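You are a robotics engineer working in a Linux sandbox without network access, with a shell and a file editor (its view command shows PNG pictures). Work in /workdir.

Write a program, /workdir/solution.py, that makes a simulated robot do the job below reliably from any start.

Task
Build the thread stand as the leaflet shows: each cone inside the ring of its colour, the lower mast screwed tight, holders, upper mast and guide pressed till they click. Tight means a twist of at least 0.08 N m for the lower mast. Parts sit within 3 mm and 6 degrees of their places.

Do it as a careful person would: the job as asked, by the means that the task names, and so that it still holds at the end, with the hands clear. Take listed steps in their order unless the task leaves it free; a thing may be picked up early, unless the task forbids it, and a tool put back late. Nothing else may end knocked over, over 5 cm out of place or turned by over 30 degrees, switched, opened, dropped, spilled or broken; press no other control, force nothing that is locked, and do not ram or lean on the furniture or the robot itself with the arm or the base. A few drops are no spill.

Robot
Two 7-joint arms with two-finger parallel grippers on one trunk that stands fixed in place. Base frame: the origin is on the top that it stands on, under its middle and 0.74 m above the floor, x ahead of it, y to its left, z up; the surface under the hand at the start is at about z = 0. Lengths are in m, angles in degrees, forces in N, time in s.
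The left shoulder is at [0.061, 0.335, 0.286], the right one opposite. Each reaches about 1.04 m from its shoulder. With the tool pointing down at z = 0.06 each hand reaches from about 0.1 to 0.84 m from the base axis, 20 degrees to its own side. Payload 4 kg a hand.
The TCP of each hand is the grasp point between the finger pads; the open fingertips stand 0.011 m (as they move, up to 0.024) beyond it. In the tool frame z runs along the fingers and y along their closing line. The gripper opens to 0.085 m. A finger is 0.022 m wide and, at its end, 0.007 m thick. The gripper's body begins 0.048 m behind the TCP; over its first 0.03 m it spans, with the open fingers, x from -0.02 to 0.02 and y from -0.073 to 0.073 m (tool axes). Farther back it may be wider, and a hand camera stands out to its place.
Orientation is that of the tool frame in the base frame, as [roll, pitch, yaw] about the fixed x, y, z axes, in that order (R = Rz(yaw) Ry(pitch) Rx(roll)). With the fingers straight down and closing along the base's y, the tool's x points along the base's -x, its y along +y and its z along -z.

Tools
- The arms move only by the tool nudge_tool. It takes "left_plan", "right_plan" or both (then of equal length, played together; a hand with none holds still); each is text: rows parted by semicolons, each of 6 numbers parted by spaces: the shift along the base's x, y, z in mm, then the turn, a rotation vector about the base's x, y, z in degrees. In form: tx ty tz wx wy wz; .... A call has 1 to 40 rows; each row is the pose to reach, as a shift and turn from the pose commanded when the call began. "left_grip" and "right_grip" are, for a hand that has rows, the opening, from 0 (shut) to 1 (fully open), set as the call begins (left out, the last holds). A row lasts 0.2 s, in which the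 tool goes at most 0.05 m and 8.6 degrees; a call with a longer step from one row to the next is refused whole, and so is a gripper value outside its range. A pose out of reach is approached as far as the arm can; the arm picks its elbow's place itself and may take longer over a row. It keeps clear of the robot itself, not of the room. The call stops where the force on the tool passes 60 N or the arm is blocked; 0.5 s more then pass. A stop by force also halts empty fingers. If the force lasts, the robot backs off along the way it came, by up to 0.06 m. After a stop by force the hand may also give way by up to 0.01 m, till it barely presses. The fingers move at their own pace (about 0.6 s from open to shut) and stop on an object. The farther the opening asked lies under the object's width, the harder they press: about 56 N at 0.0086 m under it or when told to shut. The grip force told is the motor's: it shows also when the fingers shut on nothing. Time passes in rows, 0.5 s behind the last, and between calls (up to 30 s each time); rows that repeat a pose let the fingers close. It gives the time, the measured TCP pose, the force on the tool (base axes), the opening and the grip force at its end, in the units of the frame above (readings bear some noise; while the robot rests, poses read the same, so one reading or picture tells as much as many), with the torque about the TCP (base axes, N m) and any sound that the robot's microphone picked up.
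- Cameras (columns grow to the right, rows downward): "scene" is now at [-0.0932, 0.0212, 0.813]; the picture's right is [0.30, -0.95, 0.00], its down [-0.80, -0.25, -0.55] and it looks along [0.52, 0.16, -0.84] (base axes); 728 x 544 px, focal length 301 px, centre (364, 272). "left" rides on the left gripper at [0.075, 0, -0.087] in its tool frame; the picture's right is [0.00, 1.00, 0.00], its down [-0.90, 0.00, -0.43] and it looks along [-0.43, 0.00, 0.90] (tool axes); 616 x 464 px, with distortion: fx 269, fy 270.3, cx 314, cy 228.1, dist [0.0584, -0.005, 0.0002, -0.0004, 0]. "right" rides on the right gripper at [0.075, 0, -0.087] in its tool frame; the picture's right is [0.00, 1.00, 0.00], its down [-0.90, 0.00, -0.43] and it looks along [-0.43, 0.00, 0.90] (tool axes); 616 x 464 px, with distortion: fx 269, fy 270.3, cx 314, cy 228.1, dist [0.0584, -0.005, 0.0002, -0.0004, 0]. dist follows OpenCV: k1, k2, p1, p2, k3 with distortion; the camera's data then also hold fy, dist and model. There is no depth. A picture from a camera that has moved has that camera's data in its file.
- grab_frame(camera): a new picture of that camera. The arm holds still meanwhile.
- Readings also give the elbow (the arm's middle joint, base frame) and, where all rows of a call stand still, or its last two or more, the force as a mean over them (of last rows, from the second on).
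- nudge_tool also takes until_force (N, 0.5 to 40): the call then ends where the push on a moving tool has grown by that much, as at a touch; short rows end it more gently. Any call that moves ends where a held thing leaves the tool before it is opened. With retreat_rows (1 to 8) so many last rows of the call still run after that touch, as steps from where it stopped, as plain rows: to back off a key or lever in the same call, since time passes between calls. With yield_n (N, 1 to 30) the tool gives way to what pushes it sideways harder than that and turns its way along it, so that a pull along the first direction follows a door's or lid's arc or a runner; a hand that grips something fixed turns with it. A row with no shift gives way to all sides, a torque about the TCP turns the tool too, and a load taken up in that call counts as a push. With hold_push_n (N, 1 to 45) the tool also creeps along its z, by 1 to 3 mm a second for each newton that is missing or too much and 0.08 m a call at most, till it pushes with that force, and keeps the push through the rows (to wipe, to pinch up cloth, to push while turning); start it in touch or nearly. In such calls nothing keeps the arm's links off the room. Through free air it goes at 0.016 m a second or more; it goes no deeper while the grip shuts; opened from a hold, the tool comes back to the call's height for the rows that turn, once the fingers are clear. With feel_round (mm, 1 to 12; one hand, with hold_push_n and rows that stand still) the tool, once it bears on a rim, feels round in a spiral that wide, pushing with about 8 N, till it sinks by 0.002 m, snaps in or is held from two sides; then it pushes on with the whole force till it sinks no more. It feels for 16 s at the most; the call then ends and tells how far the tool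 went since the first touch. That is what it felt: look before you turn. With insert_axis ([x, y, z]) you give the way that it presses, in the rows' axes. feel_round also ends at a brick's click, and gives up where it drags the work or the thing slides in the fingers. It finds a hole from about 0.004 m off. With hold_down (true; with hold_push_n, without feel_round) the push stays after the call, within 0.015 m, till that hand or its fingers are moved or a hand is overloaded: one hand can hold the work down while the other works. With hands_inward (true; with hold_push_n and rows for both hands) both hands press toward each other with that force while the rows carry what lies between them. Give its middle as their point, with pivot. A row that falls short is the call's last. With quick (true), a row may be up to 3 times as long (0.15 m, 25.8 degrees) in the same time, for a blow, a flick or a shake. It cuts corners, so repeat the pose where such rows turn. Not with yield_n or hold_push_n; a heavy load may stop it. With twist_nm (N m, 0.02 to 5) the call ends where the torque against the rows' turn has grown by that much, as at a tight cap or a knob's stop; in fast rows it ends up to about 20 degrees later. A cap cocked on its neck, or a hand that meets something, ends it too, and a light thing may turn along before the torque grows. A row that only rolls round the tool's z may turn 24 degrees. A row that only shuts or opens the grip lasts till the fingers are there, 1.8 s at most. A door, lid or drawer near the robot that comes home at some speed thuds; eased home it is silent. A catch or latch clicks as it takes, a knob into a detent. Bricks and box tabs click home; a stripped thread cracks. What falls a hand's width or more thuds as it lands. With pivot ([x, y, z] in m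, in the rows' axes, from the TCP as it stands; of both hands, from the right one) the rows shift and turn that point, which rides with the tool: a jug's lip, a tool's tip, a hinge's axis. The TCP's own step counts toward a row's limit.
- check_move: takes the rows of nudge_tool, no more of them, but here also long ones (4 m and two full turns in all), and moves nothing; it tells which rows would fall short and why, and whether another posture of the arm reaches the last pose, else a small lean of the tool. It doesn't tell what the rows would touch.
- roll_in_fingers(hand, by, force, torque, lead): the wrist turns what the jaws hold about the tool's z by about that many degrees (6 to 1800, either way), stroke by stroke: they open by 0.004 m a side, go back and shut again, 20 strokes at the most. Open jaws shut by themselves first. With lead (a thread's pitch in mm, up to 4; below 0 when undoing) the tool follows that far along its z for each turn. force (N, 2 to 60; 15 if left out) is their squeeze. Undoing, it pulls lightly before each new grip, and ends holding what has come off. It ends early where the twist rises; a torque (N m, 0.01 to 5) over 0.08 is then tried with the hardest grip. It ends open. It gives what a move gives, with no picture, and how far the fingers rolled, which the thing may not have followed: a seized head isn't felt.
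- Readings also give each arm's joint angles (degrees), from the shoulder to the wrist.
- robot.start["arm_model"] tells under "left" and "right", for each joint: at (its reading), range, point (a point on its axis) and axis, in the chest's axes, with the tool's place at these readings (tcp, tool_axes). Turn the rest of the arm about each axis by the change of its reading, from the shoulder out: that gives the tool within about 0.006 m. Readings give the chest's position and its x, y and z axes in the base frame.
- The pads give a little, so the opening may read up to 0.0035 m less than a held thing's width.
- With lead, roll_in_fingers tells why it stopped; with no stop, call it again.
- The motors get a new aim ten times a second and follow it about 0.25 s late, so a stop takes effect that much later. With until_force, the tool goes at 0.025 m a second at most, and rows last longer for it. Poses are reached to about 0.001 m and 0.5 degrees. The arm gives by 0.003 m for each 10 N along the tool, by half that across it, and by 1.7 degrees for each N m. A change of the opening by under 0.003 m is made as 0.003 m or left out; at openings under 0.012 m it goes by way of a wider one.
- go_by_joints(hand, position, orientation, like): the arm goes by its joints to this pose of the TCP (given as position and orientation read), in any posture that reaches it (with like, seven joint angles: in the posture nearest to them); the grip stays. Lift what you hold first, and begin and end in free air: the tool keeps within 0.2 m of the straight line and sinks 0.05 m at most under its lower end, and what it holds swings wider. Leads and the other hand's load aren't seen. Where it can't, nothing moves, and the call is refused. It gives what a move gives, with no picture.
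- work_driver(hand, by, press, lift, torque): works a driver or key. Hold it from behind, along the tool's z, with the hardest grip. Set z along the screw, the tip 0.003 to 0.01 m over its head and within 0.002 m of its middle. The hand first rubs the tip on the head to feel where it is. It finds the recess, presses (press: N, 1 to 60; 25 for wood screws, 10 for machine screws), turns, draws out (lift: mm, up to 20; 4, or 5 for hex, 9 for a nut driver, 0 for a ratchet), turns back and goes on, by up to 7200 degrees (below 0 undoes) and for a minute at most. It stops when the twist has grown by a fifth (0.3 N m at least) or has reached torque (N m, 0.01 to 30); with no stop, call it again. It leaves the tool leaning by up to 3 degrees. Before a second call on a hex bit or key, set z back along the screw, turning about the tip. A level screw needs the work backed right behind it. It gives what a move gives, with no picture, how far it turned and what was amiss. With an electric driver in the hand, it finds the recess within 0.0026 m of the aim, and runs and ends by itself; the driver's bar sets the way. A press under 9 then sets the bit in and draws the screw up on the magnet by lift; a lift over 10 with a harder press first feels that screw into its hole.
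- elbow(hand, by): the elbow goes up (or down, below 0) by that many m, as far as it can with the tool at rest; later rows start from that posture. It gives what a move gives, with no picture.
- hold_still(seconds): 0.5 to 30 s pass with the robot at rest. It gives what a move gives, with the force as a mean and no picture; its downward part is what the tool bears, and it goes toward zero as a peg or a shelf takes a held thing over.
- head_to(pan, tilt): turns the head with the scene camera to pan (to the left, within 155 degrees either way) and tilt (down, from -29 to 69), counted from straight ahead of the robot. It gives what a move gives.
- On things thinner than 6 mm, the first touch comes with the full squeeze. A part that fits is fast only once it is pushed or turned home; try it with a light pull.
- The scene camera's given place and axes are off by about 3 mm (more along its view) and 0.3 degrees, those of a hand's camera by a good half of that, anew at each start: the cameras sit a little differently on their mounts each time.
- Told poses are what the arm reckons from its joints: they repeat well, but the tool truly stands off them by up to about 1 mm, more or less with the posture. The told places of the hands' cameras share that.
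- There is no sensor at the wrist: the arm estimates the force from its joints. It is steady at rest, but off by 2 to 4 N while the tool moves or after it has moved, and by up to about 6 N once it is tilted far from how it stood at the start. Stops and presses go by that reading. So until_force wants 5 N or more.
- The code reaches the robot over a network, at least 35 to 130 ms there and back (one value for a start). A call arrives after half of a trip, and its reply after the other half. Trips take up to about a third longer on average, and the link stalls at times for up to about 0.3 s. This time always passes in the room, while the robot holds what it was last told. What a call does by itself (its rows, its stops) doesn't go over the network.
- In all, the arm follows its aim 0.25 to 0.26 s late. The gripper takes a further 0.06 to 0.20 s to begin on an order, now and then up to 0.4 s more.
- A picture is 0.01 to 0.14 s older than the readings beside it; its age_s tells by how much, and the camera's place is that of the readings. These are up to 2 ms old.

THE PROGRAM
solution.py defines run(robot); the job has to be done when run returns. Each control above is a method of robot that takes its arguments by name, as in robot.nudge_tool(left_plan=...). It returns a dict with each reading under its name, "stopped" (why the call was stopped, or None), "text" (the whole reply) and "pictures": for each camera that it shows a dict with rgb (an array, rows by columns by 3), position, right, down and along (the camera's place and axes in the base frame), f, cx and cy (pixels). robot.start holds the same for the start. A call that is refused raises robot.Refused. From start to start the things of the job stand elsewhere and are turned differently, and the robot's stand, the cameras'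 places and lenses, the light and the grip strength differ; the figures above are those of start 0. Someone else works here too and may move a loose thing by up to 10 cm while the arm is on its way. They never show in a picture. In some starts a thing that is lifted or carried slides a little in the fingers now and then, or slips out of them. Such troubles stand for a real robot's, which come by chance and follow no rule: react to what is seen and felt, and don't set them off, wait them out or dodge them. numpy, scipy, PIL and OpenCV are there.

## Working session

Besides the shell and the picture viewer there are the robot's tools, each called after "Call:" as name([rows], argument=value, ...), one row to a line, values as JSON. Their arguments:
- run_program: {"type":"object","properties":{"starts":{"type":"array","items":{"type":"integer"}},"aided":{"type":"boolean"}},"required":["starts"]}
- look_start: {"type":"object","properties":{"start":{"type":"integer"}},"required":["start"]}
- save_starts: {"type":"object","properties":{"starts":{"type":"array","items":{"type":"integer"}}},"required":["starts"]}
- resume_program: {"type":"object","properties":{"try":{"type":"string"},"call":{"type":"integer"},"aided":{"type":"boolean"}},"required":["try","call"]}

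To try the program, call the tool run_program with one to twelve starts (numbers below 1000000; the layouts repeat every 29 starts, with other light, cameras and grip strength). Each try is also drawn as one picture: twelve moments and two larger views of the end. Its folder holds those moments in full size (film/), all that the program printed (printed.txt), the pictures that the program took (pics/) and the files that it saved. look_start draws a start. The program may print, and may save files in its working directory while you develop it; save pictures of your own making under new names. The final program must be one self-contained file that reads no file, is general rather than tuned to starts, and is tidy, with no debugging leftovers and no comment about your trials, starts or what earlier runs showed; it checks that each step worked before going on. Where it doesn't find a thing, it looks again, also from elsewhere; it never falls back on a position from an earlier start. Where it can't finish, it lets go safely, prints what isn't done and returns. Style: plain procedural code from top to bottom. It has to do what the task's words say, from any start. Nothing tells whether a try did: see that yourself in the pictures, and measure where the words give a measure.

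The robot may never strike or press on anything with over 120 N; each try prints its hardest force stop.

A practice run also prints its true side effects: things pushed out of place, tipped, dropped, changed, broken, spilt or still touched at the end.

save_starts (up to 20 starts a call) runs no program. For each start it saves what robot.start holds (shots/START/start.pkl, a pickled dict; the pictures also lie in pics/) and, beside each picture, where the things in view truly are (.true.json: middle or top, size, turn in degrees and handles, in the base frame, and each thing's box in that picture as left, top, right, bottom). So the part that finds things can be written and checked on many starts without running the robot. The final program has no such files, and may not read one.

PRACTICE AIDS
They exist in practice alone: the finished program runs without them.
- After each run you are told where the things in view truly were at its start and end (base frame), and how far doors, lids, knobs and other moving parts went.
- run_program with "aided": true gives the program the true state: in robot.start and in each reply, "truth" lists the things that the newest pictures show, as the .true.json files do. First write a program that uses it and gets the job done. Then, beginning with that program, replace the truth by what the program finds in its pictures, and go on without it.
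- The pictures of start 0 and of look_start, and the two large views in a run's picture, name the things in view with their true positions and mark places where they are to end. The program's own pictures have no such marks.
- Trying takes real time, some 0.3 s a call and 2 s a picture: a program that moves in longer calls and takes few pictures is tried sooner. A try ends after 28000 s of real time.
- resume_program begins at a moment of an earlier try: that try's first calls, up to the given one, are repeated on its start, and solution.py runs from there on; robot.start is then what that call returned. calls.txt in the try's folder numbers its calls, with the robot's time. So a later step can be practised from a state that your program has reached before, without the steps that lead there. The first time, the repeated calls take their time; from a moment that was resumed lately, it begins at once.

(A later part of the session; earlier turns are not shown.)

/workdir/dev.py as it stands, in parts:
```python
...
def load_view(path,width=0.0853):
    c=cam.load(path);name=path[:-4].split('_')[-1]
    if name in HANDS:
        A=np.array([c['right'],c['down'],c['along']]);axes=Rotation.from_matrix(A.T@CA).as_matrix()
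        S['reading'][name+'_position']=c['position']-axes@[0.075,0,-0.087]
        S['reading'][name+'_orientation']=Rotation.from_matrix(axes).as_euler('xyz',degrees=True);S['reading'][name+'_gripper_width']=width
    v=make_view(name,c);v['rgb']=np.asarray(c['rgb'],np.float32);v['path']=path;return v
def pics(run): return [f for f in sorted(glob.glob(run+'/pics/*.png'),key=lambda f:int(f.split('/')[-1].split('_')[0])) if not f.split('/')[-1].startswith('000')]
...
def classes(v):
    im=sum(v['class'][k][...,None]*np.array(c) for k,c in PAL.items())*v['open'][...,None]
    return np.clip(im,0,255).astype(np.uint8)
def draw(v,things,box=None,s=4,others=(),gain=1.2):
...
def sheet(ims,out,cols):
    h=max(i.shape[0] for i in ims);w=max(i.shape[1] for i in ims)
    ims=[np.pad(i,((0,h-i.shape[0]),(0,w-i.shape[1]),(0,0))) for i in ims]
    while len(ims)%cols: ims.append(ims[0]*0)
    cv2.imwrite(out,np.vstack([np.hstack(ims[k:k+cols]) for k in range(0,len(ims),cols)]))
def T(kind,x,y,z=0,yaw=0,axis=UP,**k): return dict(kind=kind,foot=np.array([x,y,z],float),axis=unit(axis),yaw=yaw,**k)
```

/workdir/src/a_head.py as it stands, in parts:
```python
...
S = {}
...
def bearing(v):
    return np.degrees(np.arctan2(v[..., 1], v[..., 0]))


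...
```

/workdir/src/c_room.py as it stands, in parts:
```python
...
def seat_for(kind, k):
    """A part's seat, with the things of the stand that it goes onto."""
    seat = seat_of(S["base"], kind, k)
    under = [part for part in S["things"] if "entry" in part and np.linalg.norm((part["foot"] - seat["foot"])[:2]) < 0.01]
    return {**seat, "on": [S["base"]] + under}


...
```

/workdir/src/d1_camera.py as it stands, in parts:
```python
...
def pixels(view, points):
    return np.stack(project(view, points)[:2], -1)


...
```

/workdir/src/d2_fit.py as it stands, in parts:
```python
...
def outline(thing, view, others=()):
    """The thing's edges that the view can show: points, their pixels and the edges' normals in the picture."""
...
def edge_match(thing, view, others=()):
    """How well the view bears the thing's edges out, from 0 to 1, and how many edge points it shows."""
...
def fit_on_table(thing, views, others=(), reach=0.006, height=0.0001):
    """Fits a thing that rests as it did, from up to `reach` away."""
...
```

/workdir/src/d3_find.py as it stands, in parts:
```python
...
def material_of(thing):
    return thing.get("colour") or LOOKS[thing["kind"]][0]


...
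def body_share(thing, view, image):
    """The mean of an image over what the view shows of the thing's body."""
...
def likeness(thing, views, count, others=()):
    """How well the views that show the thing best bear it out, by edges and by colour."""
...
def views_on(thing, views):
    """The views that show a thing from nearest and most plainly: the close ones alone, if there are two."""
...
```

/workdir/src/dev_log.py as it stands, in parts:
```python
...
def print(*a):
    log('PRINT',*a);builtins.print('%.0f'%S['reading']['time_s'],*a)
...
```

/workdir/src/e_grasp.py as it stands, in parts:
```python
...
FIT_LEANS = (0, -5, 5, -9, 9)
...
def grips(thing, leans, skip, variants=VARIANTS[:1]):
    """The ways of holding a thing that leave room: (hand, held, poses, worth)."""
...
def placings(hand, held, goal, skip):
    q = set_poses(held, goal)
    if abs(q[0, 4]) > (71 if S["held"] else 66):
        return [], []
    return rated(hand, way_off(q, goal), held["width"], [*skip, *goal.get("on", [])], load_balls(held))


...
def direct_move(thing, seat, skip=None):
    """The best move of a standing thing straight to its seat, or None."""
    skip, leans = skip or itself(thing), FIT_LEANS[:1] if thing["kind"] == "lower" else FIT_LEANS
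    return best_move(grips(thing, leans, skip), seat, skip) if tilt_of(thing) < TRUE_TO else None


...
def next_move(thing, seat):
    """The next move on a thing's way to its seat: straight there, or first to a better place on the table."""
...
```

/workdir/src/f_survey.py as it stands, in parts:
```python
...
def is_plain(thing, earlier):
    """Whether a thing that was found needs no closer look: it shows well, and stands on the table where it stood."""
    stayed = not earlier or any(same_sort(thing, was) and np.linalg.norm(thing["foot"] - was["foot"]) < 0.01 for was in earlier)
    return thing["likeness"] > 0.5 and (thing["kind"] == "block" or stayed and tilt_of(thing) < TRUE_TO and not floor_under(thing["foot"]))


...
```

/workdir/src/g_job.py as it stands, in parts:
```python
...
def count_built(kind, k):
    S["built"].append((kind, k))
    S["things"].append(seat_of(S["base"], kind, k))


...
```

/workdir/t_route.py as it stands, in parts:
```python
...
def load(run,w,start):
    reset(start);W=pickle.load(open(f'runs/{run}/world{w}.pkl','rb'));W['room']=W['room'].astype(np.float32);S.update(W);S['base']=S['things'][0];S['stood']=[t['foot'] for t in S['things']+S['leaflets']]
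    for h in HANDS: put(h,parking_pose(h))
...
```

View /workdir/tmp/a.png

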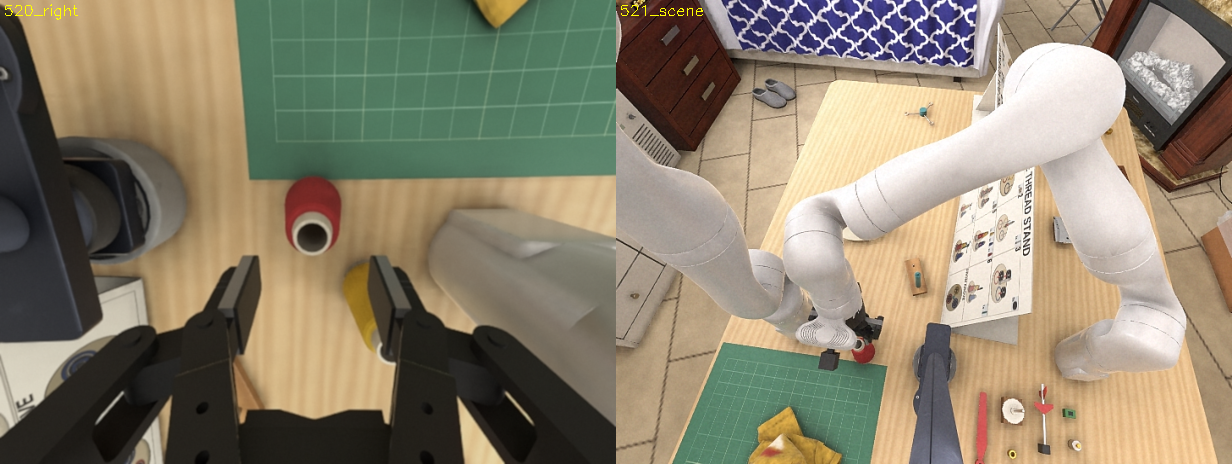

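```bash
cd /workdir && ls runs/022_start22/*.pkl && cat > q.py <<'E'
from t_route import *
load('022_start22',8,22)
vs=[load_view('runs/022_start22/pics/520_right.png',0.052),load_view('runs/022_start22/pics/521_scene.png')]
for t in S['things']:
    if 'entry' in t or t['kind'] in('base','block'): continue
    print(t['kind'],t.get('colour'),[(round(body_share(t,v,v['bare']*v['class']['lit']),2),np.round(edge_match(t,v),2), round(body_share(t,v,v['class'][material_of(t)]),2)) for v in vs])
sheet([np.hstack([classes(v),np.dstack([v['bare']*255]*3).astype(np.uint8)]) for v in vs],'tmp/a.png',1)
E
python3 q.py
```

```text
runs/022_start22/holds.pkl
runs/022_start22/world1.pkl
runs/022_start22/world2.pkl
runs/022_start22/world3.pkl
runs/022_start22/world4.pkl
runs/022_start22/world5.pkl
runs/022_start22/world6.pkl
runs/022_start22/world7.pklTraceback (most recent call last):
  File "/workdir/q.py", line 2, in <module>
    load('022_start22',8,22)
    ~~~~^^^^^^^^^^^^^^^^^^^^
  File "/workdir/t_route.py", line 6, in load
    reset(start);W=pickle.load(open(f'runs/{run}/world{w}.pkl','rb'));W['room']=W['room'].astype(np.float32);S.update(W);S['base']=S['things'][0];S['stood']=[t['foot'] for t in S['things']+S['leaflets']]
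                               ~~~~^^^^^^^^^^^^^^^^^^^^^^^^^^^^^^^^^
FileNotFoundError: [Errno 2] No such file or directory: 'runs/022_start22/world8.pkl'
```

View /workdir/tmp/a.png

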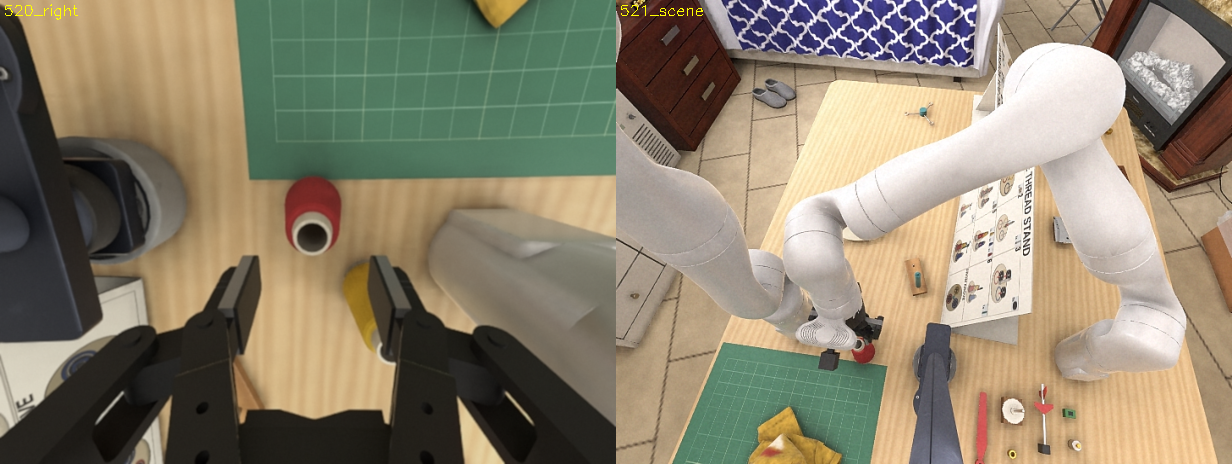

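```bash
cd /workdir && sed -i "s/start22',8,22/start22',7,22/" q.py && python3 q.py
```

```text
upper None [(0.0, array([0., 0.]), 0.0), (0.0, array([ 0.73, 83.  ]), 0.17)]
cone yellow [(0.0, array([  0.78, 115.  ]), 0.85), (0.87, array([  0.08, 174.  ]), 0.0)]
guide None [(0.0, array([0., 0.]), 0.0), (0.02, array([ 0.25, 94.  ]), 0.72)]
cone red [(0.0, array([  0.41, 388.  ]), 0.55), (0.24, array([  0.62, 185.  ]), 0.57)]
```

```bash
cd /workdir && cat > q.py <<'E'
from t_route import *
load('022_start25',3,25)
fs=pics('runs/022_start25')
fs=[f for f in fs if 560<int(f.split('/')[-1].split('_')[0])<640]
print([f.split('/')[-1] for f in fs])
for t in S['things']:
    if 'entry' not in t: print(t['kind'],t['foot'],t['yaw'],t.get('likeness'))
vs=[load_view(f) for f in fs]
up=T('upper',0.267,0.074,0.012)
near,c=views_on(up,vs);print([v['path'][-14:] for v in near])
for z in (0,0.012):
    t=fit_on_table(T('upper',0.267,0.074,z),near[:4],reach=0.005);print(t['foot'],[np.round(edge_match(t,v),2) for v in near],likeness(t,near,2))
sheet([draw(v,[up],s=4) for v in near[:4]]+[draw(v,[T('upper',0.267,0.074,0)],s=4) for v in near[:4]],'tmp/a.png',4)
E
python3 q.py
cat > q2.py <<'E'
from t_route import *
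load('022_start24',1,24)
S['things']=[t for t in S['things'] if t['kind'] not in('lower','cup')]
for k in (('lower',0),('cup',1),('cup',2)): count_built(*k)
cup=T('cup',0.401,0.610);S['things'].append(cup)
seat=seat_for('cup',0);print(seat['foot'])
m=direct_move(cup,seat);print(m and m[:2],m and m[2][0])
m=next_move(cup,seat);print(m[:2],m[2][0],m[3]['foot'])
for hand,held,poses,worth in grips(cup,FIT_LEANS,[cup]): print(hand,poses[0],worth,placings(hand,held,seat,[cup])[1][:3])
E
python3 q2.py
```

```text
['561_left.png', '564_left.png', '567_left.png', '570_left.png', '574_left.png', '578_left.png', '584_left.png', '591_right.png', '594_right.png', '597_right.png', '600_right.png', '603_right.png', '607_right.png', '614_left.png', '617_left.png', '620_left.png', '623_left.png', '630_right.png', '633_right.png', '637_scene.png']
base [0.4236 0.2654 0.    ] 60.380080958354405 None
guide [ 0.7224  0.6018 -0.0001] 22.86741110878841 0.5673809003129892
block [0.281  0.1033 0.    ] 67.82536381720482 0.5351410120354887
upper [0.2674 0.0737 0.    ] 0.0 0.6764642138949553
['s/584_left.png', 's/623_left.png', '/594_right.png', '/633_right.png', '/591_right.png']
[0.2675 0.0737 0.    ] [array([  0.6, 207. ]), array([  0.66, 207.  ]), array([  0.29, 198.  ]), array([  0.26, 197.  ]), array([  0.65, 197.  ])] 0.6580565764752992
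[0.2673 0.0736 0.012 ] [array([  0.69, 218.  ]), array([  0.76, 217.  ]), array([  0.33, 212.  ]), array([  0.27, 212.  ]), array([  0.5, 207. ])] 0.7271049827966531
[0.2402 0.45   0.0161]
(np.float64(0.0028324055093349016), 'left') [ 0.4013  0.612   0.0225 80.      9.      0.    ]
(np.float64(0.0028324055093349016), 'left') [ 0.4013  0.612   0.0225 80.      9.      0.    ] [0.2402 0.45   0.0161]
left [ 0.401   0.61    0.0213 40.      0.      0.    ] 0.007497519489459101 []
left [ 0.4001  0.6093  0.0219 40.     -5.      0.    ] 0.0074967981734319405 []
left [ 0.4013  0.612   0.0225 80.      9.      0.    ] 0.0073775250046799095 [0.0064 0.0064 0.0064]
left [ 0.4014  0.6111  0.0219 70.      5.      0.    ] 0.00737435541594896 [0.0008 0.0006]
left [ 0.3991  0.6093  0.0225 20.     -9.      0.    ] 0.007368503930773807 []
```

View /workdir/tmp/a.png

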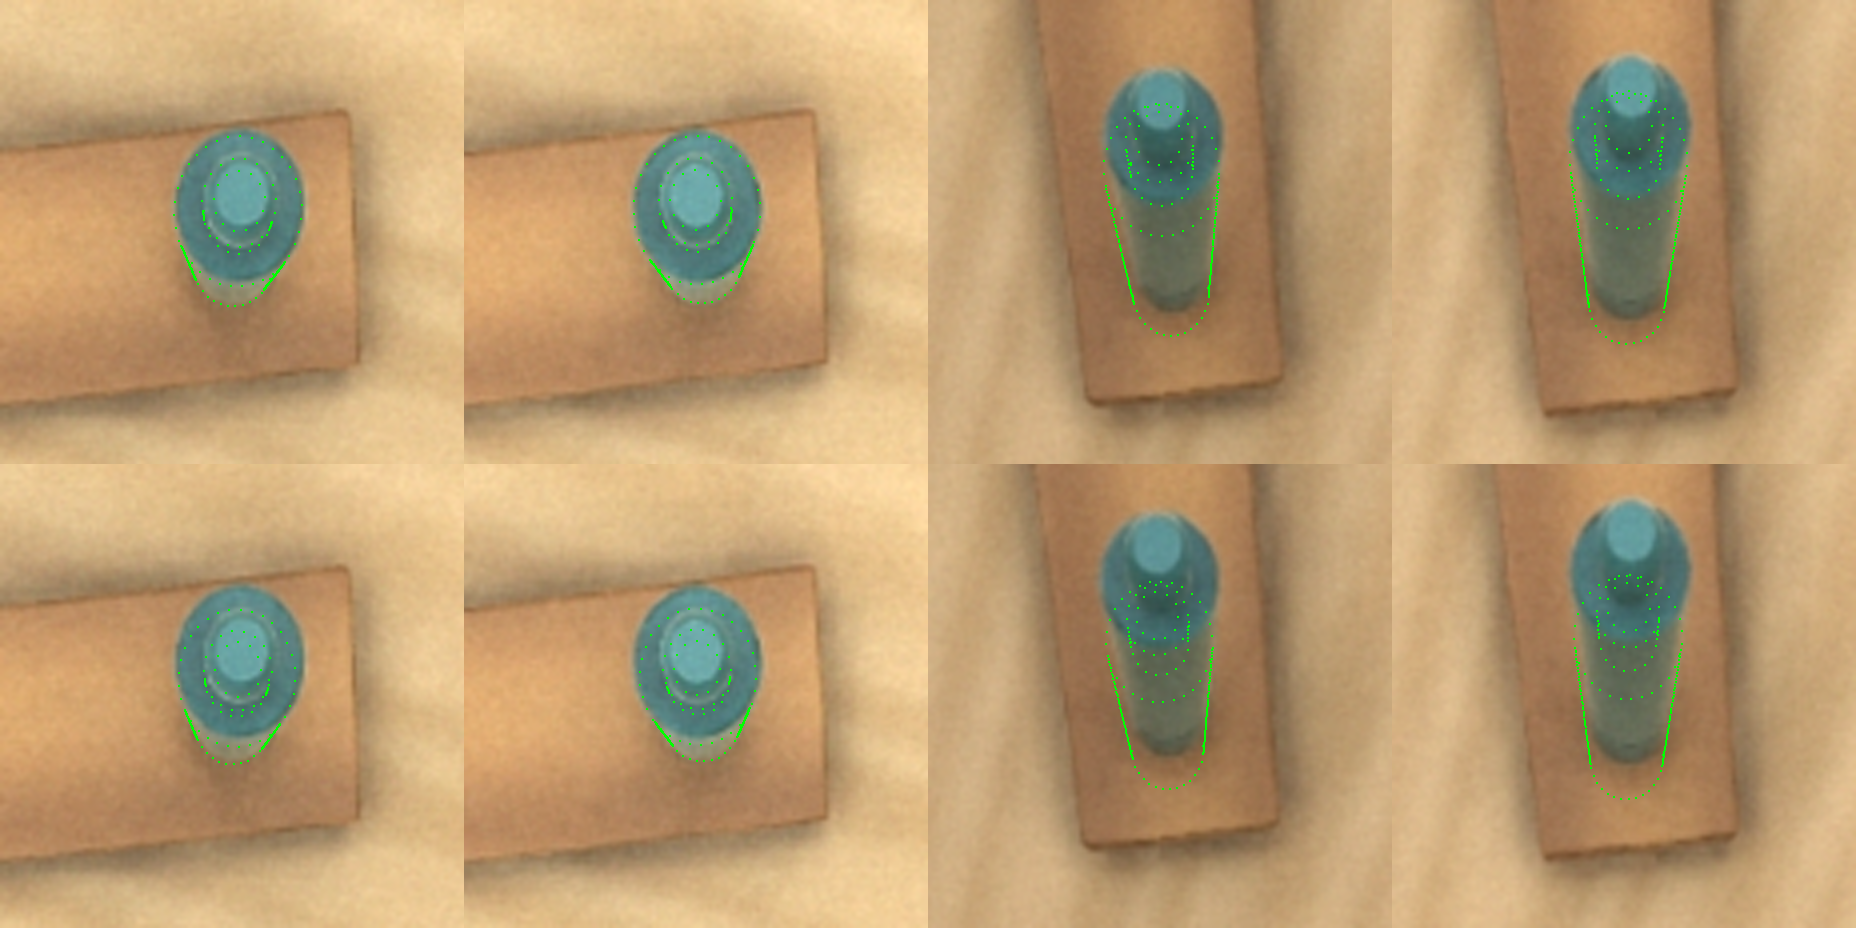

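```bash
cd /workdir && cat > q.py <<'E'
import pickle,glob,numpy as np
np.set_printoptions(precision=2,suppress=True,linewidth=200)
for r in sorted(glob.glob('runs/02[0-2]_*'))+sorted(glob.glob('runs/01[89]_*')):
    for f in sorted(glob.glob(r+'/world*.pkl')):
        W=pickle.load(open(f,'rb'))
        print(f[5:],len(W['built']),*[(W['mount'][c]*[1e3,1e3,1e3,1,1,1]).round(1) for c in('left','right')])
E
python3 q.py; cat runs/022_start25/pics/594_right.json | head -c 600; grep -n "^59[0-5] " runs/022_start25/calls.txt
```

```text
020_start13/world1.pkl 0 [-0.  -0.2  1.1  0.1 -0.   0. ] [ 0.6  0.3 -0.8  0.2 -0.1 -0. ]
020_start13/world2.pkl 6 [-0.3 -0.2  0.3 -0.  -0.   0.1] [ 0.9  0.4 -1.3  0.1 -0.1 -0. ]
020_start14/world1.pkl 0 [ 1.   0.5 -1.6  0.1  0.   0.2] [-0.1  0.6 -0.2  0.1  0.   0. ]
020_start14/world2.pkl 1 [ 1.1  0.4 -1.5  0.1  0.   0.1] [-0.1  0.6 -0.3  0.1  0.  -0. ]
020_start15/world1.pkl 0 [ 0.9 -0.3  0.3 -0.  -0.1  0.1] [ 1.3  1.8  1.6  0.2 -0.1 -0.1]
020_start16/world1.pkl 0 [ 0.4  1.1  4.9 -0.1 -0.1  0.1] [-1.7  0.1 -2.6  0.1  0.2 -0. ]
020_start17/world1.pkl 0 [-0.6  0.8  0.7  0.   0.   0.3] [ 0.  -0.6 -1.   0.  -0.1  0. ]
020_start17/world2.pkl 0 [-0.2  0.9  1.   0.   0.   0.2] [-0.1 -0.7 -1.   0.1 -0.1 -0. ]
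021_start18/world1.pkl 0 [ 0.6  1.   0.2 -0.2 -0.   0. ] [-0.8 -1.5  4.   0.1  0.1 -0.1]
021_start18/world2.pkl 0 [ 0.7  0.5  0.3 -0.1 -0.2 -0.3] [-0.4 -1.1  3.9  0.   0.1 -0.1]
021_start19/world1.pkl 0 [ 0.3 -0.9 -3.3 -0.  -0.  -0. ] [ 0.5 -0.2 -2.4  0.1  0.  -0.2]
021_start20/world1.pkl 0 [-0.4  0.7  1.7 -0.  -0.  -0.2] [ 0.5 -0.4 -0.6 -0.  -0.  -0.1]
021_start20/world2.pkl 0 [-0.5  0.7  2.  -0.  -0.  -0.1] [ 0.2 -0.2 -0.4 -0.  -0.  -0.1]
021_start21/world1.pkl 0 [ 0.4  1.2 -2.2 -0.  -0.   0.1] [-0. -0.  0.  0. -0.  0.]
021_start22/world1.pkl 0 [ 1.7  0.5  0.8  0.  -0.2  0.1] [ 0.6  0.7 -0.6  0.1 -0.1  0. ]
021_start22/world2.pkl 0 [ 1.9  0.5  0.9  0.  -0.2  0.1] [ 0.3  0.5 -0.6  0.  -0.   0. ]
021_start22/world3.pkl 0 [ 1.8  0.4  0.8  0.  -0.2  0. ] [ 0.7  0.5 -0.7  0.  -0.1  0. ]
021_start22/world4.pkl 0 [ 1.8  0.5  0.9  0.  -0.2  0. ] [ 0.6  0.4 -1.   0.  -0.1 -0. ]
021_start22/world5.pkl 0 [ 1.9  0.6  1.   0.  -0.2  0. ] [ 0.5  0.5 -0.7  0.  -0.1  0. ]
021_start22/world6.pkl 0 [ 1.8  0.5  0.8  0.  -0.2  0. ] [ 0.6  0.5 -0.6  0.  -0.1  0. ]
021_start22/world7.pkl 0 [ 1.8  0.5  0.7  0.  -0.2  0. ] [ 0.3  0.5 -0.7  0.  -0.   0. ]
022_start22/world1.pkl 0 [ 1.8  0.5  0.9  0.  -0.2  0. ] [ 0.6  0.7 -0.7  0.1 -0.1  0. ]
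022_start22/world2.pkl 8 [ 1.5 -0.4 -1.  -0.  -0.1  0.2] [ 0.1  0.8 -2.2  0.1 -0.   0.1]
022_start22/world3.pkl 8 [ 1.5 -0.6 -1.   0.  -0.1  0.1] [ 0.1  0.8 -1.8  0.  -0.   0.1]
022_start22/world4.pkl 8 [ 1.5 -0.4 -1.2  0.  -0.1  0.1] [ 0.1  0.9 -1.7  0.1 -0.   0.1]
022_start22/world5.pkl 8 [ 1.8 -0.2 -0.8 -0.  -0.1  0.2] [ 0.1  1.2 -1.6  0.  -0.   0. ]
022_start22/world6.pkl 8 [ 1.8 -0.7 -1.1  0.  -0.1  0.1] [ 0.2  0.9 -1.4  0.  -0.   0. ]
022_start22/world7.pkl 8 [ 1.7 -0.4 -0.9  0.  -0.1  0.1] [ 0.1  0.9 -1.8  0.  -0.  -0. ]
022_start23/world1.pkl 0 [ 0.4 -0.9 -2.2  0.1  0.  -0.1] [-1.1 -0.8 -0.6 -0.   0.2  0. ]
022_start24/world1.pkl 0 [ 0.5  0.3  0.5 -0.  -0.1  0.1] [ 0. -0.  0.  0. -0.  0.]
022_start25/world1.pkl 0 [ 0.2 -1.1 -0.9  0.1 -0.1  0. ] [-0.  -1.  -1.1 -0.1  0.  -0. ]
022_start25/world2.pkl 0 [ 1.9 -0.8 -1.2 -0.1 -0.2  0.1] [-0.  -2.5 -0.9 -0.2  0.  -0. ]
022_start25/world3.pkl 10 [ 1.9 -2.1 -2.5 -0.1 -0.2  0.1] [-0.3 -2.5 -1.1 -0.2  0.  -0. ]
022_start25/world4.pkl 10 [ 2.  -2.3 -2.7 -0.1 -0.2  0.1] [-0.5 -2.5 -1.3 -0.2  0.1 -0. ]
022_start25/world5.pkl 10 [ 2.2 -2.3 -2.6 -0.1 -0.2  0.1] [-0.4 -2.4 -1.3 -0.2  0.1 -0. ]
022_start26/world1.pkl 0 [ 0.5  1.4 -3.1  0.1 -0.4 -0.6] [ 0.6  1.6 -0.4  0.1 -0.1 -0. ]
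018_start11/world1.pkl 0 [-0.7  1.6 -1.8  0.1  0.   0.3] [-0.1 -2.  -1.3 -0.1  0.1  0. ]
018_start11/world2.pkl 0 [-0.8  1.7 -1.7  0.1  0.1  0.3] [-0.2 -2.1 -1.2 -0.1  0.1  0. ]
018_start11/world3.pkl 1 [-0.7  1.5 -1.5  0.1  0.1  0.2] [-0.3 -2.2 -1.  -0.1  0.1 -0. ]
018_start11/world4.pkl 5 [-0.7  1.9 -2.1  0.   0.1  0.3] [-0.3 -3.8 -3.4 -0.1  0.  -0.1]
018_start11/world5.pkl 10 [-0.6  1.6 -1.1  0.1  0.1  0.4] [-0.3 -4.  -2.8 -0.1  0.  -0.1]
018_start11/world6.pkl 10 [-0.8  1.5 -0.9  0.1  0.1  0.4] [-0.2 -3.8 -2.4 -0.1  0.  -0. ]
018_start12/world1.pkl 0 [-0.3  1.4  2.9  0.1  0.   0. ] [ 1.4  2.2 -2.8  0.1 -0.1 -0. ]
018_start6/world1.pkl 0 [ 0.4  1.  -0.3  0.  -0.1  0.1] [ 0.6  0.4 -0.9  0.1 -0.   0.1]
018_start6/world10.pkl 6 [ 0.5  1.3 -0.8 -0.  -0.   0.1] [ 0.6 -0.7 -3.9  0.1 -0.1 -0.1]
018_start6/world2.pkl 6 [ 0.6  1.3 -0.9 -0.  -0.   0.1] [ 0.6 -0.8 -4.   0.1 -0.1 -0. ]
018_start6/world3.pkl 6 [ 0.6  1.2 -1.3  0.  -0.   0.1] [ 0.7 -0.5 -3.4  0.1 -0.1 -0.1]
018_start6/world4.pkl 6 [ 0.7  1.2 -1.2  0.  -0.   0.1] [ 0.6 -0.7 -3.6  0.1 -0.1 -0.1]
018_start6/world5.pkl 6 [ 0.6  1.1 -1.1 -0.  -0.   0.1] [ 0.5 -0.7 -3.4  0.1 -0.1 -0. ]
018_start6/world6.pkl 6 [ 0.8  1.1 -1.2  0.  -0.   0.1] [ 0.6 -0.8 -4.2  0.1 -0.1 -0.1]
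018_start6/world7.pkl 6 [ 0.6  1.1 -1.   0.  -0.   0.2] [ 0.6 -0.7 -4.1  0.1 -0.1 -0.1]
018_start6/world8.pkl 6 [ 0.7  1.6 -0.4 -0.  -0.   0.1] [ 0.6 -0.7 -3.8  0.1 -0.1 -0.1]
018_start6/world9.pkl 6 [ 0.7  1.5 -0.3 -0.  -0.   0.1] [ 0.5 -1.1 -4.4  0.1 -0.1 -0.1]
018_start8/world1.pkl 0 [-0.4  0.6 -2.3  0.3  0.   0.1] [-1.2  0.4 -0.4  0.   0.1  0.4]
018_start8/world2.pkl 0 [-0.2  0.6 -2.1  0.3 -0.  -0.1] [-1.4  0.2 -0.   0.   0.1  0. ]
018_start9/world1.pkl 0 [ 0.5 -0.7 -1.9 -0.  -0.   0. ] [-0.9  0.8  1.   0.1  0.1  0. ]
019_start14/world1.pkl 0 [ 1.1  0.6 -0.4  0.1  0.   0.2] [-0.3  0.6 -0.3  0.1  0.   0. ]
019_start14/world2.pkl 0 [ 0.8  0.4 -1.3  0.1  0.   0.1] [-0.2  0.6 -0.5  0.1  0.   0. ]
019_start14/world3.pkl 2 [ 0.6  0.6 -1.2  0.1 -0.1  0.1] [-0.2  0.8 -0.4  0.1  0.  -0. ]
019_start14/world4.pkl 3 [ 0.8  0.6 -2.   0.1 -0.   0.1] [-0.3  0.4 -0.6  0.1  0.  -0. ]
019_start14/world5.pkl 4 [ 0.7  0.6 -2.   0.1  0.   0.1] [-0.2  0.5 -0.6  0.1  0.   0. ]
019_start14/world6.pkl 5 [ 0.9  0.7 -2.1  0.1  0.   0.1] [-0.2  0.5 -0.5  0.1  0.  -0. ]
019_start15/world1.pkl 0 [ 0.6 -0.2 -0.  -0.  -0.   0.2] [ 1.   2.   1.4  0.2 -0.1 -0.1]
019_start15/world2.pkl 2 [ 0.8 -0.2 -0.1 -0.  -0.   0.2] [ 1.7  2.   1.4  0.2 -0.1 -0.1]
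019_start15/world3.pkl 3 [ 0.7 -0.5 -0.3 -0.  -0.1  0.1] [ 1.7  2.   1.4  0.2 -0.1 -0.1]
019_start15/world4.pkl 3 [ 0.8 -0.4 -0.3 -0.  -0.   0.1] [ 1.5  2.1  1.4  0.2 -0.1 -0.1]
019_start15/world5.pkl 3 [ 1.  -0.4  0.1 -0.  -0.1  0.1] [ 1.4  2.   1.   0.2 -0.1 -0.1]
019_start16/world1.pkl 0 [ 0.5  1.3  4.7 -0.1 -0.1 -0. ] [-1.6  0.3 -3.5  0.1  0.1 -0.1]
019_start16/world2.pkl 0 [ 0.6  1.3  3.6 -0.  -0.1  0.2] [-1.6  0.3 -1.2  0.2  0.2  0.1]
019_start16/world3.pkl 1 [ 0.7  1.1  4.4 -0.1 -0.1 -0.1] [-1.4  0.2 -3.2  0.1  0.1 -0.3]
019_start16/world4.pkl 2 [ 0.5  1.5  4.2  0.  -0.1  0.1] [-2.3  0.  -4.4  0.1  0.1  0. ]
019_start16/world5.pkl 3 [ 0.6  1.   4.5 -0.  -0.1  0.1] [-1.9 -0.  -3.4  0.1  0.1 -0.1]
019_start16/world6.pkl 3 [ 0.5  1.2  3.8 -0.  -0.1  0.3] [-2.2 -0.2 -2.6  0.2  0.1 -0. ]
019_start16/world7.pkl 3 [ 0.4  1.4  5.3 -0.  -0.   0.1] [-1.7 -0.1 -3.5  0.1  0.2 -0.1]
019_start17/world1.pkl 0 [-0.4  0.5  1.5  0.1  0.   0.3] [ 0.   0.6 -2.1 -0.1 -0.1  0. ]
019_start17/world2.pkl 0 [-0.4  0.9  0.8  0.   0.   0.3] [-0.3 -0.5 -0.9  0.1 -0.1  0. ]
019_start17/world3.pkl 0 [-0.3  0.8  0.8  0.   0.1  0.3] [-0.5 -0.9 -0.6  0.1 -0.1  0.1]
019_start17/world4.pkl 0 [-0.4  0.4  1.3  0.1  0.   0.2] [-0.4 -0.5 -0.8  0.1 -0.1  0. ]
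019_start19/world1.pkl 0 [ 0.4 -1.  -3.1 -0.  -0.  -0.1] [ 0.6 -0.3 -2.7  0.1  0.  -0.3]
019_start19/world2.pkl 0 [ 0.3 -0.8 -3.2 -0.  -0.  -0. ] [ 0.5 -0.3 -2.9  0.1  0.  -0.2]
019_start19/world3.pkl 0 [ 0.4 -0.9 -3.3 -0.  -0.  -0.1] [ 0.6 -0.4 -3.2  0.1  0.  -0.3]
019_start19/world4.pkl 0 [ 0.4 -0.9 -3.4 -0.  -0.  -0. ] [ 0.6 -0.4 -3.2  0.1  0.  -0.3]
{"position": [0.247, 0.0316, 0.2406], "right": [0.8662, -0.4997, -0.0048], "down": [-0.4847, -0.8424, 0.2355], "along": [-0.1218, -0.2016, -0.9719], "f": 269.0, "cx": 314.0, "cy": 228.1, "fy": 270.3, "dist": [0.0584, -0.005, 0.0002, -0.0004, 0], "model": "radial", "age_s": 0.021}590:590 1195.6 s grab_frame
591:591 1201.0 s check_move
592:592 1202.8 s nudge_tool
593:593 1210.9 s go_by_joints
594:594 1211.0 s grab_frame
595:595 1219.3 s go_by_joints
```

```bash
cd /workdir && head -12 runs/022_start25/log.txt | cut -c1-250; grep "locate \|stand " runs/022_start25/log.txt | cut -c1-100 | sed -n '1,60p' | awk 'NR%3==0'; cat > q.py <<'E'
from t_route import *
run='022_start25'
for w,(a,b) in ((1,(0,40)),(2,(72,125))):
    load(run,w,25);S['mount']={c:np.zeros(6) for c in S['mount']}
    fs=[f for f in pics('runs/'+run) if a<int(f.split('/')[-1].split('_')[0])<b]
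    for f in fs:
        v=load_view(f);base=T('base',0.426,0.265,0,yaw=60)
        if len(outline(base,v)[0])>30:
            t=fit_on_table(base,[v],reach=0.008)
            print(w,f[-14:],'yaw',np.round(bearing(v['tool'][1][:,0])) if 'tool' in v else '',v['position'],pixels(v,base['foot']).round(),np.round(edge_match(t,v),2),((t['foot']-base['foot'])*1000).round(1)[:2],round(t['yaw'],1))
E
python3 q.py
```

```text
 127 #74   close looks [('holder', 0.48, '[585 394 0]'), ('holder', 0.44, '[643 316 0]'), ('lower', 0.42, '[303 -98 12]')] 12
 127 #74 SURVEY cpu 74 MB 619 13 of 13 leaflets 2 [('holder', 0.55, '[766 455 0]', ''), ('cone', 0.52, '[326 -34 0]', ''), ('lower', 0.48, '[301 -97 12]', 'lying')]
 127 #74 PLAN lower 0 right [247 -86 28](168 27 0) [410 80 0] 
 162 #78 PRINT Trouble: the cone is no longer where it was
 272 #149   close looks [('cone', 0.61, '[391 15 0]'), ('lower', 0.54, '[297 -98 12]'), ('upper', 0.49, '[271 75 12]')] 12
 272 #149 SURVEY cpu 54 MB 628 13 of 13 leaflets 2 [('cone', 0.55, '[144 65 0]', ''), ('block', 0.52, '[282 103 -0]', ''), ('holder', 0.51, '[643 315 -0]', ''), ('lower', 0.52, '[305 -97 11]', 'lying'), ('cone', 0.48, '[393 12 -0]', '')]
 272 #149 PLAN lower 0 right [252 -86 28](169 27 0) [420 460 0] 
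 306 #153   locate lower True 0.38 d[-7.9 -0.7 -0.6] e[-3.7 1.6 -1.8] tilt 93/93
 308 #155   locate lower True 0.55 d[-2.6 -0.8 -0.7] e[-6.1 1.5 -2.5] tilt 93/93
 315 #159   hold 0.41 w14.8 F44 d[0.0 0.0] 0.0 e[-6.3 1.5 -1.6] tilt 93/93
 326 #163   hold 0.15 w14.8 F45 d[0.0 0.0] 0.0 e[1.1 1.2 5.9]
 335 #168   locate lower True 0.61 d[2.5 0.0 0.0] e[3.7 1.5 -0.6]
 335 #168   locate lower True 0.61 d[2.5 0.0 0.0] e[3.7 1.5 -0.6]
 369 #185   stand True 0.97 d[0.2 -0.7] -0.0 e[-1.9 -0.6] y0
 514 #203   locate cup True 0.87 d[0.1 0.1 -0.0] e[-0.1 -1.0 -0.0]
 537 #219   locate cup True 0.88 d[0.2 0.2 -0.0] e[-0.4 -1.2 -0.0]
 559 #233   stand True 0.94 d[0.0 0.1] -0.1 e[-0.8 -0.3] y-1
 572 #246   stand True 0.96 d[0.2 -0.4] 0.1 e[-0.6 -0.6] y-1
 588 #257   locate holder True 0.69 d[0.1 0.2 -0.0] e[0.1 0.9 -0.1] y-1
 617 #276   locate holder True 0.73 d[0.4 1.2 -0.0] e[-0.1 2.0 -0.0] y-0
 641 #293   stand True 0.96 d[-0.1 0.1] -0.0 e[-0.5 -0.2] y-1
 657 #306   stand True 0.95 d[-0.7 0.2] -0.0 e[-1.2 -0.0] y-1
 677 #320   locate cone True 0.77 d[0.1 -0.1 -0.1] e[-1.4 1.0 -0.5]
 715 #340   locate cone True 0.83 d[4.3 3.6 -0.0] e[2.7 3.2 -0.3]
 753 #357   stand True 0.94 d[-0.3 -0.3] 0.0 e[2.1 3.8] y-0
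 769 #370   stand True 0.95 d[3.0 -4.4] -0.0 e[5.2 -0.6] y-0
1328 #648   locate upper True 0.80 d[0.4 0.3 -0.0] e[-0.3 -0.5 -0.1]
1352 #667   locate guide True 0.74 d[2.4 0.1 0.0] e[1.9 0.4 0.0] y0
1380 #687   stand True 0.95 d[0.4 0.0] -0.1 e[-1.4 -2.4] y-1
1 /009_scene.png yaw  [-0.0932  0.0169  0.8118] [329. 257.] [  0.91 123.  ] [6.8 5.3] 60.6
1 /014_right.png yaw 30.0 [0.4328 0.2709 0.4309] [314. 168.] [  0.98 255.  ] [ 1.8 -1.9] 60.6
1 s/027_left.png yaw 120.0 [0.2578 0.5504 0.4314] [315. 350.] [  0.95 190.  ] [-4.6 -4. ] 60.4
1 s/030_left.png yaw 60.0 [0.5882 0.5622 0.4316] [318. 353.] [  0.93 201.  ] [-6.2  0.8] 60.3
1 s/034_left.png yaw -0.0 [0.7632 0.2817 0.4313] [324. 353.] [  0.95 183.  ] [-3.2  4.8] 60.2
1 s/037_left.png yaw -60.0 [ 0.6079 -0.0105  0.4304] [325. 348.] [  0.93 201.  ] [1.3 3.9] 60.1
2 /084_right.png yaw 45.0 [0.6267 0.2673 0.2406] [171. 314.] [  0.92 173.  ] [ 1.6 -1.4] 60.4
2 /096_scene.png yaw  [-0.0932  0.0169  0.8118] [329. 257.] [  0.91 123.  ] [6.8 5.3] 60.6
2 /101_scene.png yaw  [-0.0932  0.0169  0.8118] [329. 257.] [  0.91 123.  ] [6.8 5.3] 60.6
2 /106_right.png yaw 30.0 [0.4259 0.2637 0.4323] [315. 164.] [  0.98 255.  ] [ 1.8 -1.7] 60.6
2 s/117_left.png yaw 120.0 [0.2515 0.546  0.432 ] [318. 349.] [  0.95 194.  ] [-4.6 -4.2] 60.3
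2 s/120_left.png yaw 60.0 [0.5808 0.5584 0.4316] [319. 349.] [  0.93 201.  ] [-5.8  0.2] 60.3
2 s/124_left.png yaw 0.0 [0.7566 0.2757 0.4314] [320. 350.] [  0.95 190.  ] [-3.   4.4] 60.2
```

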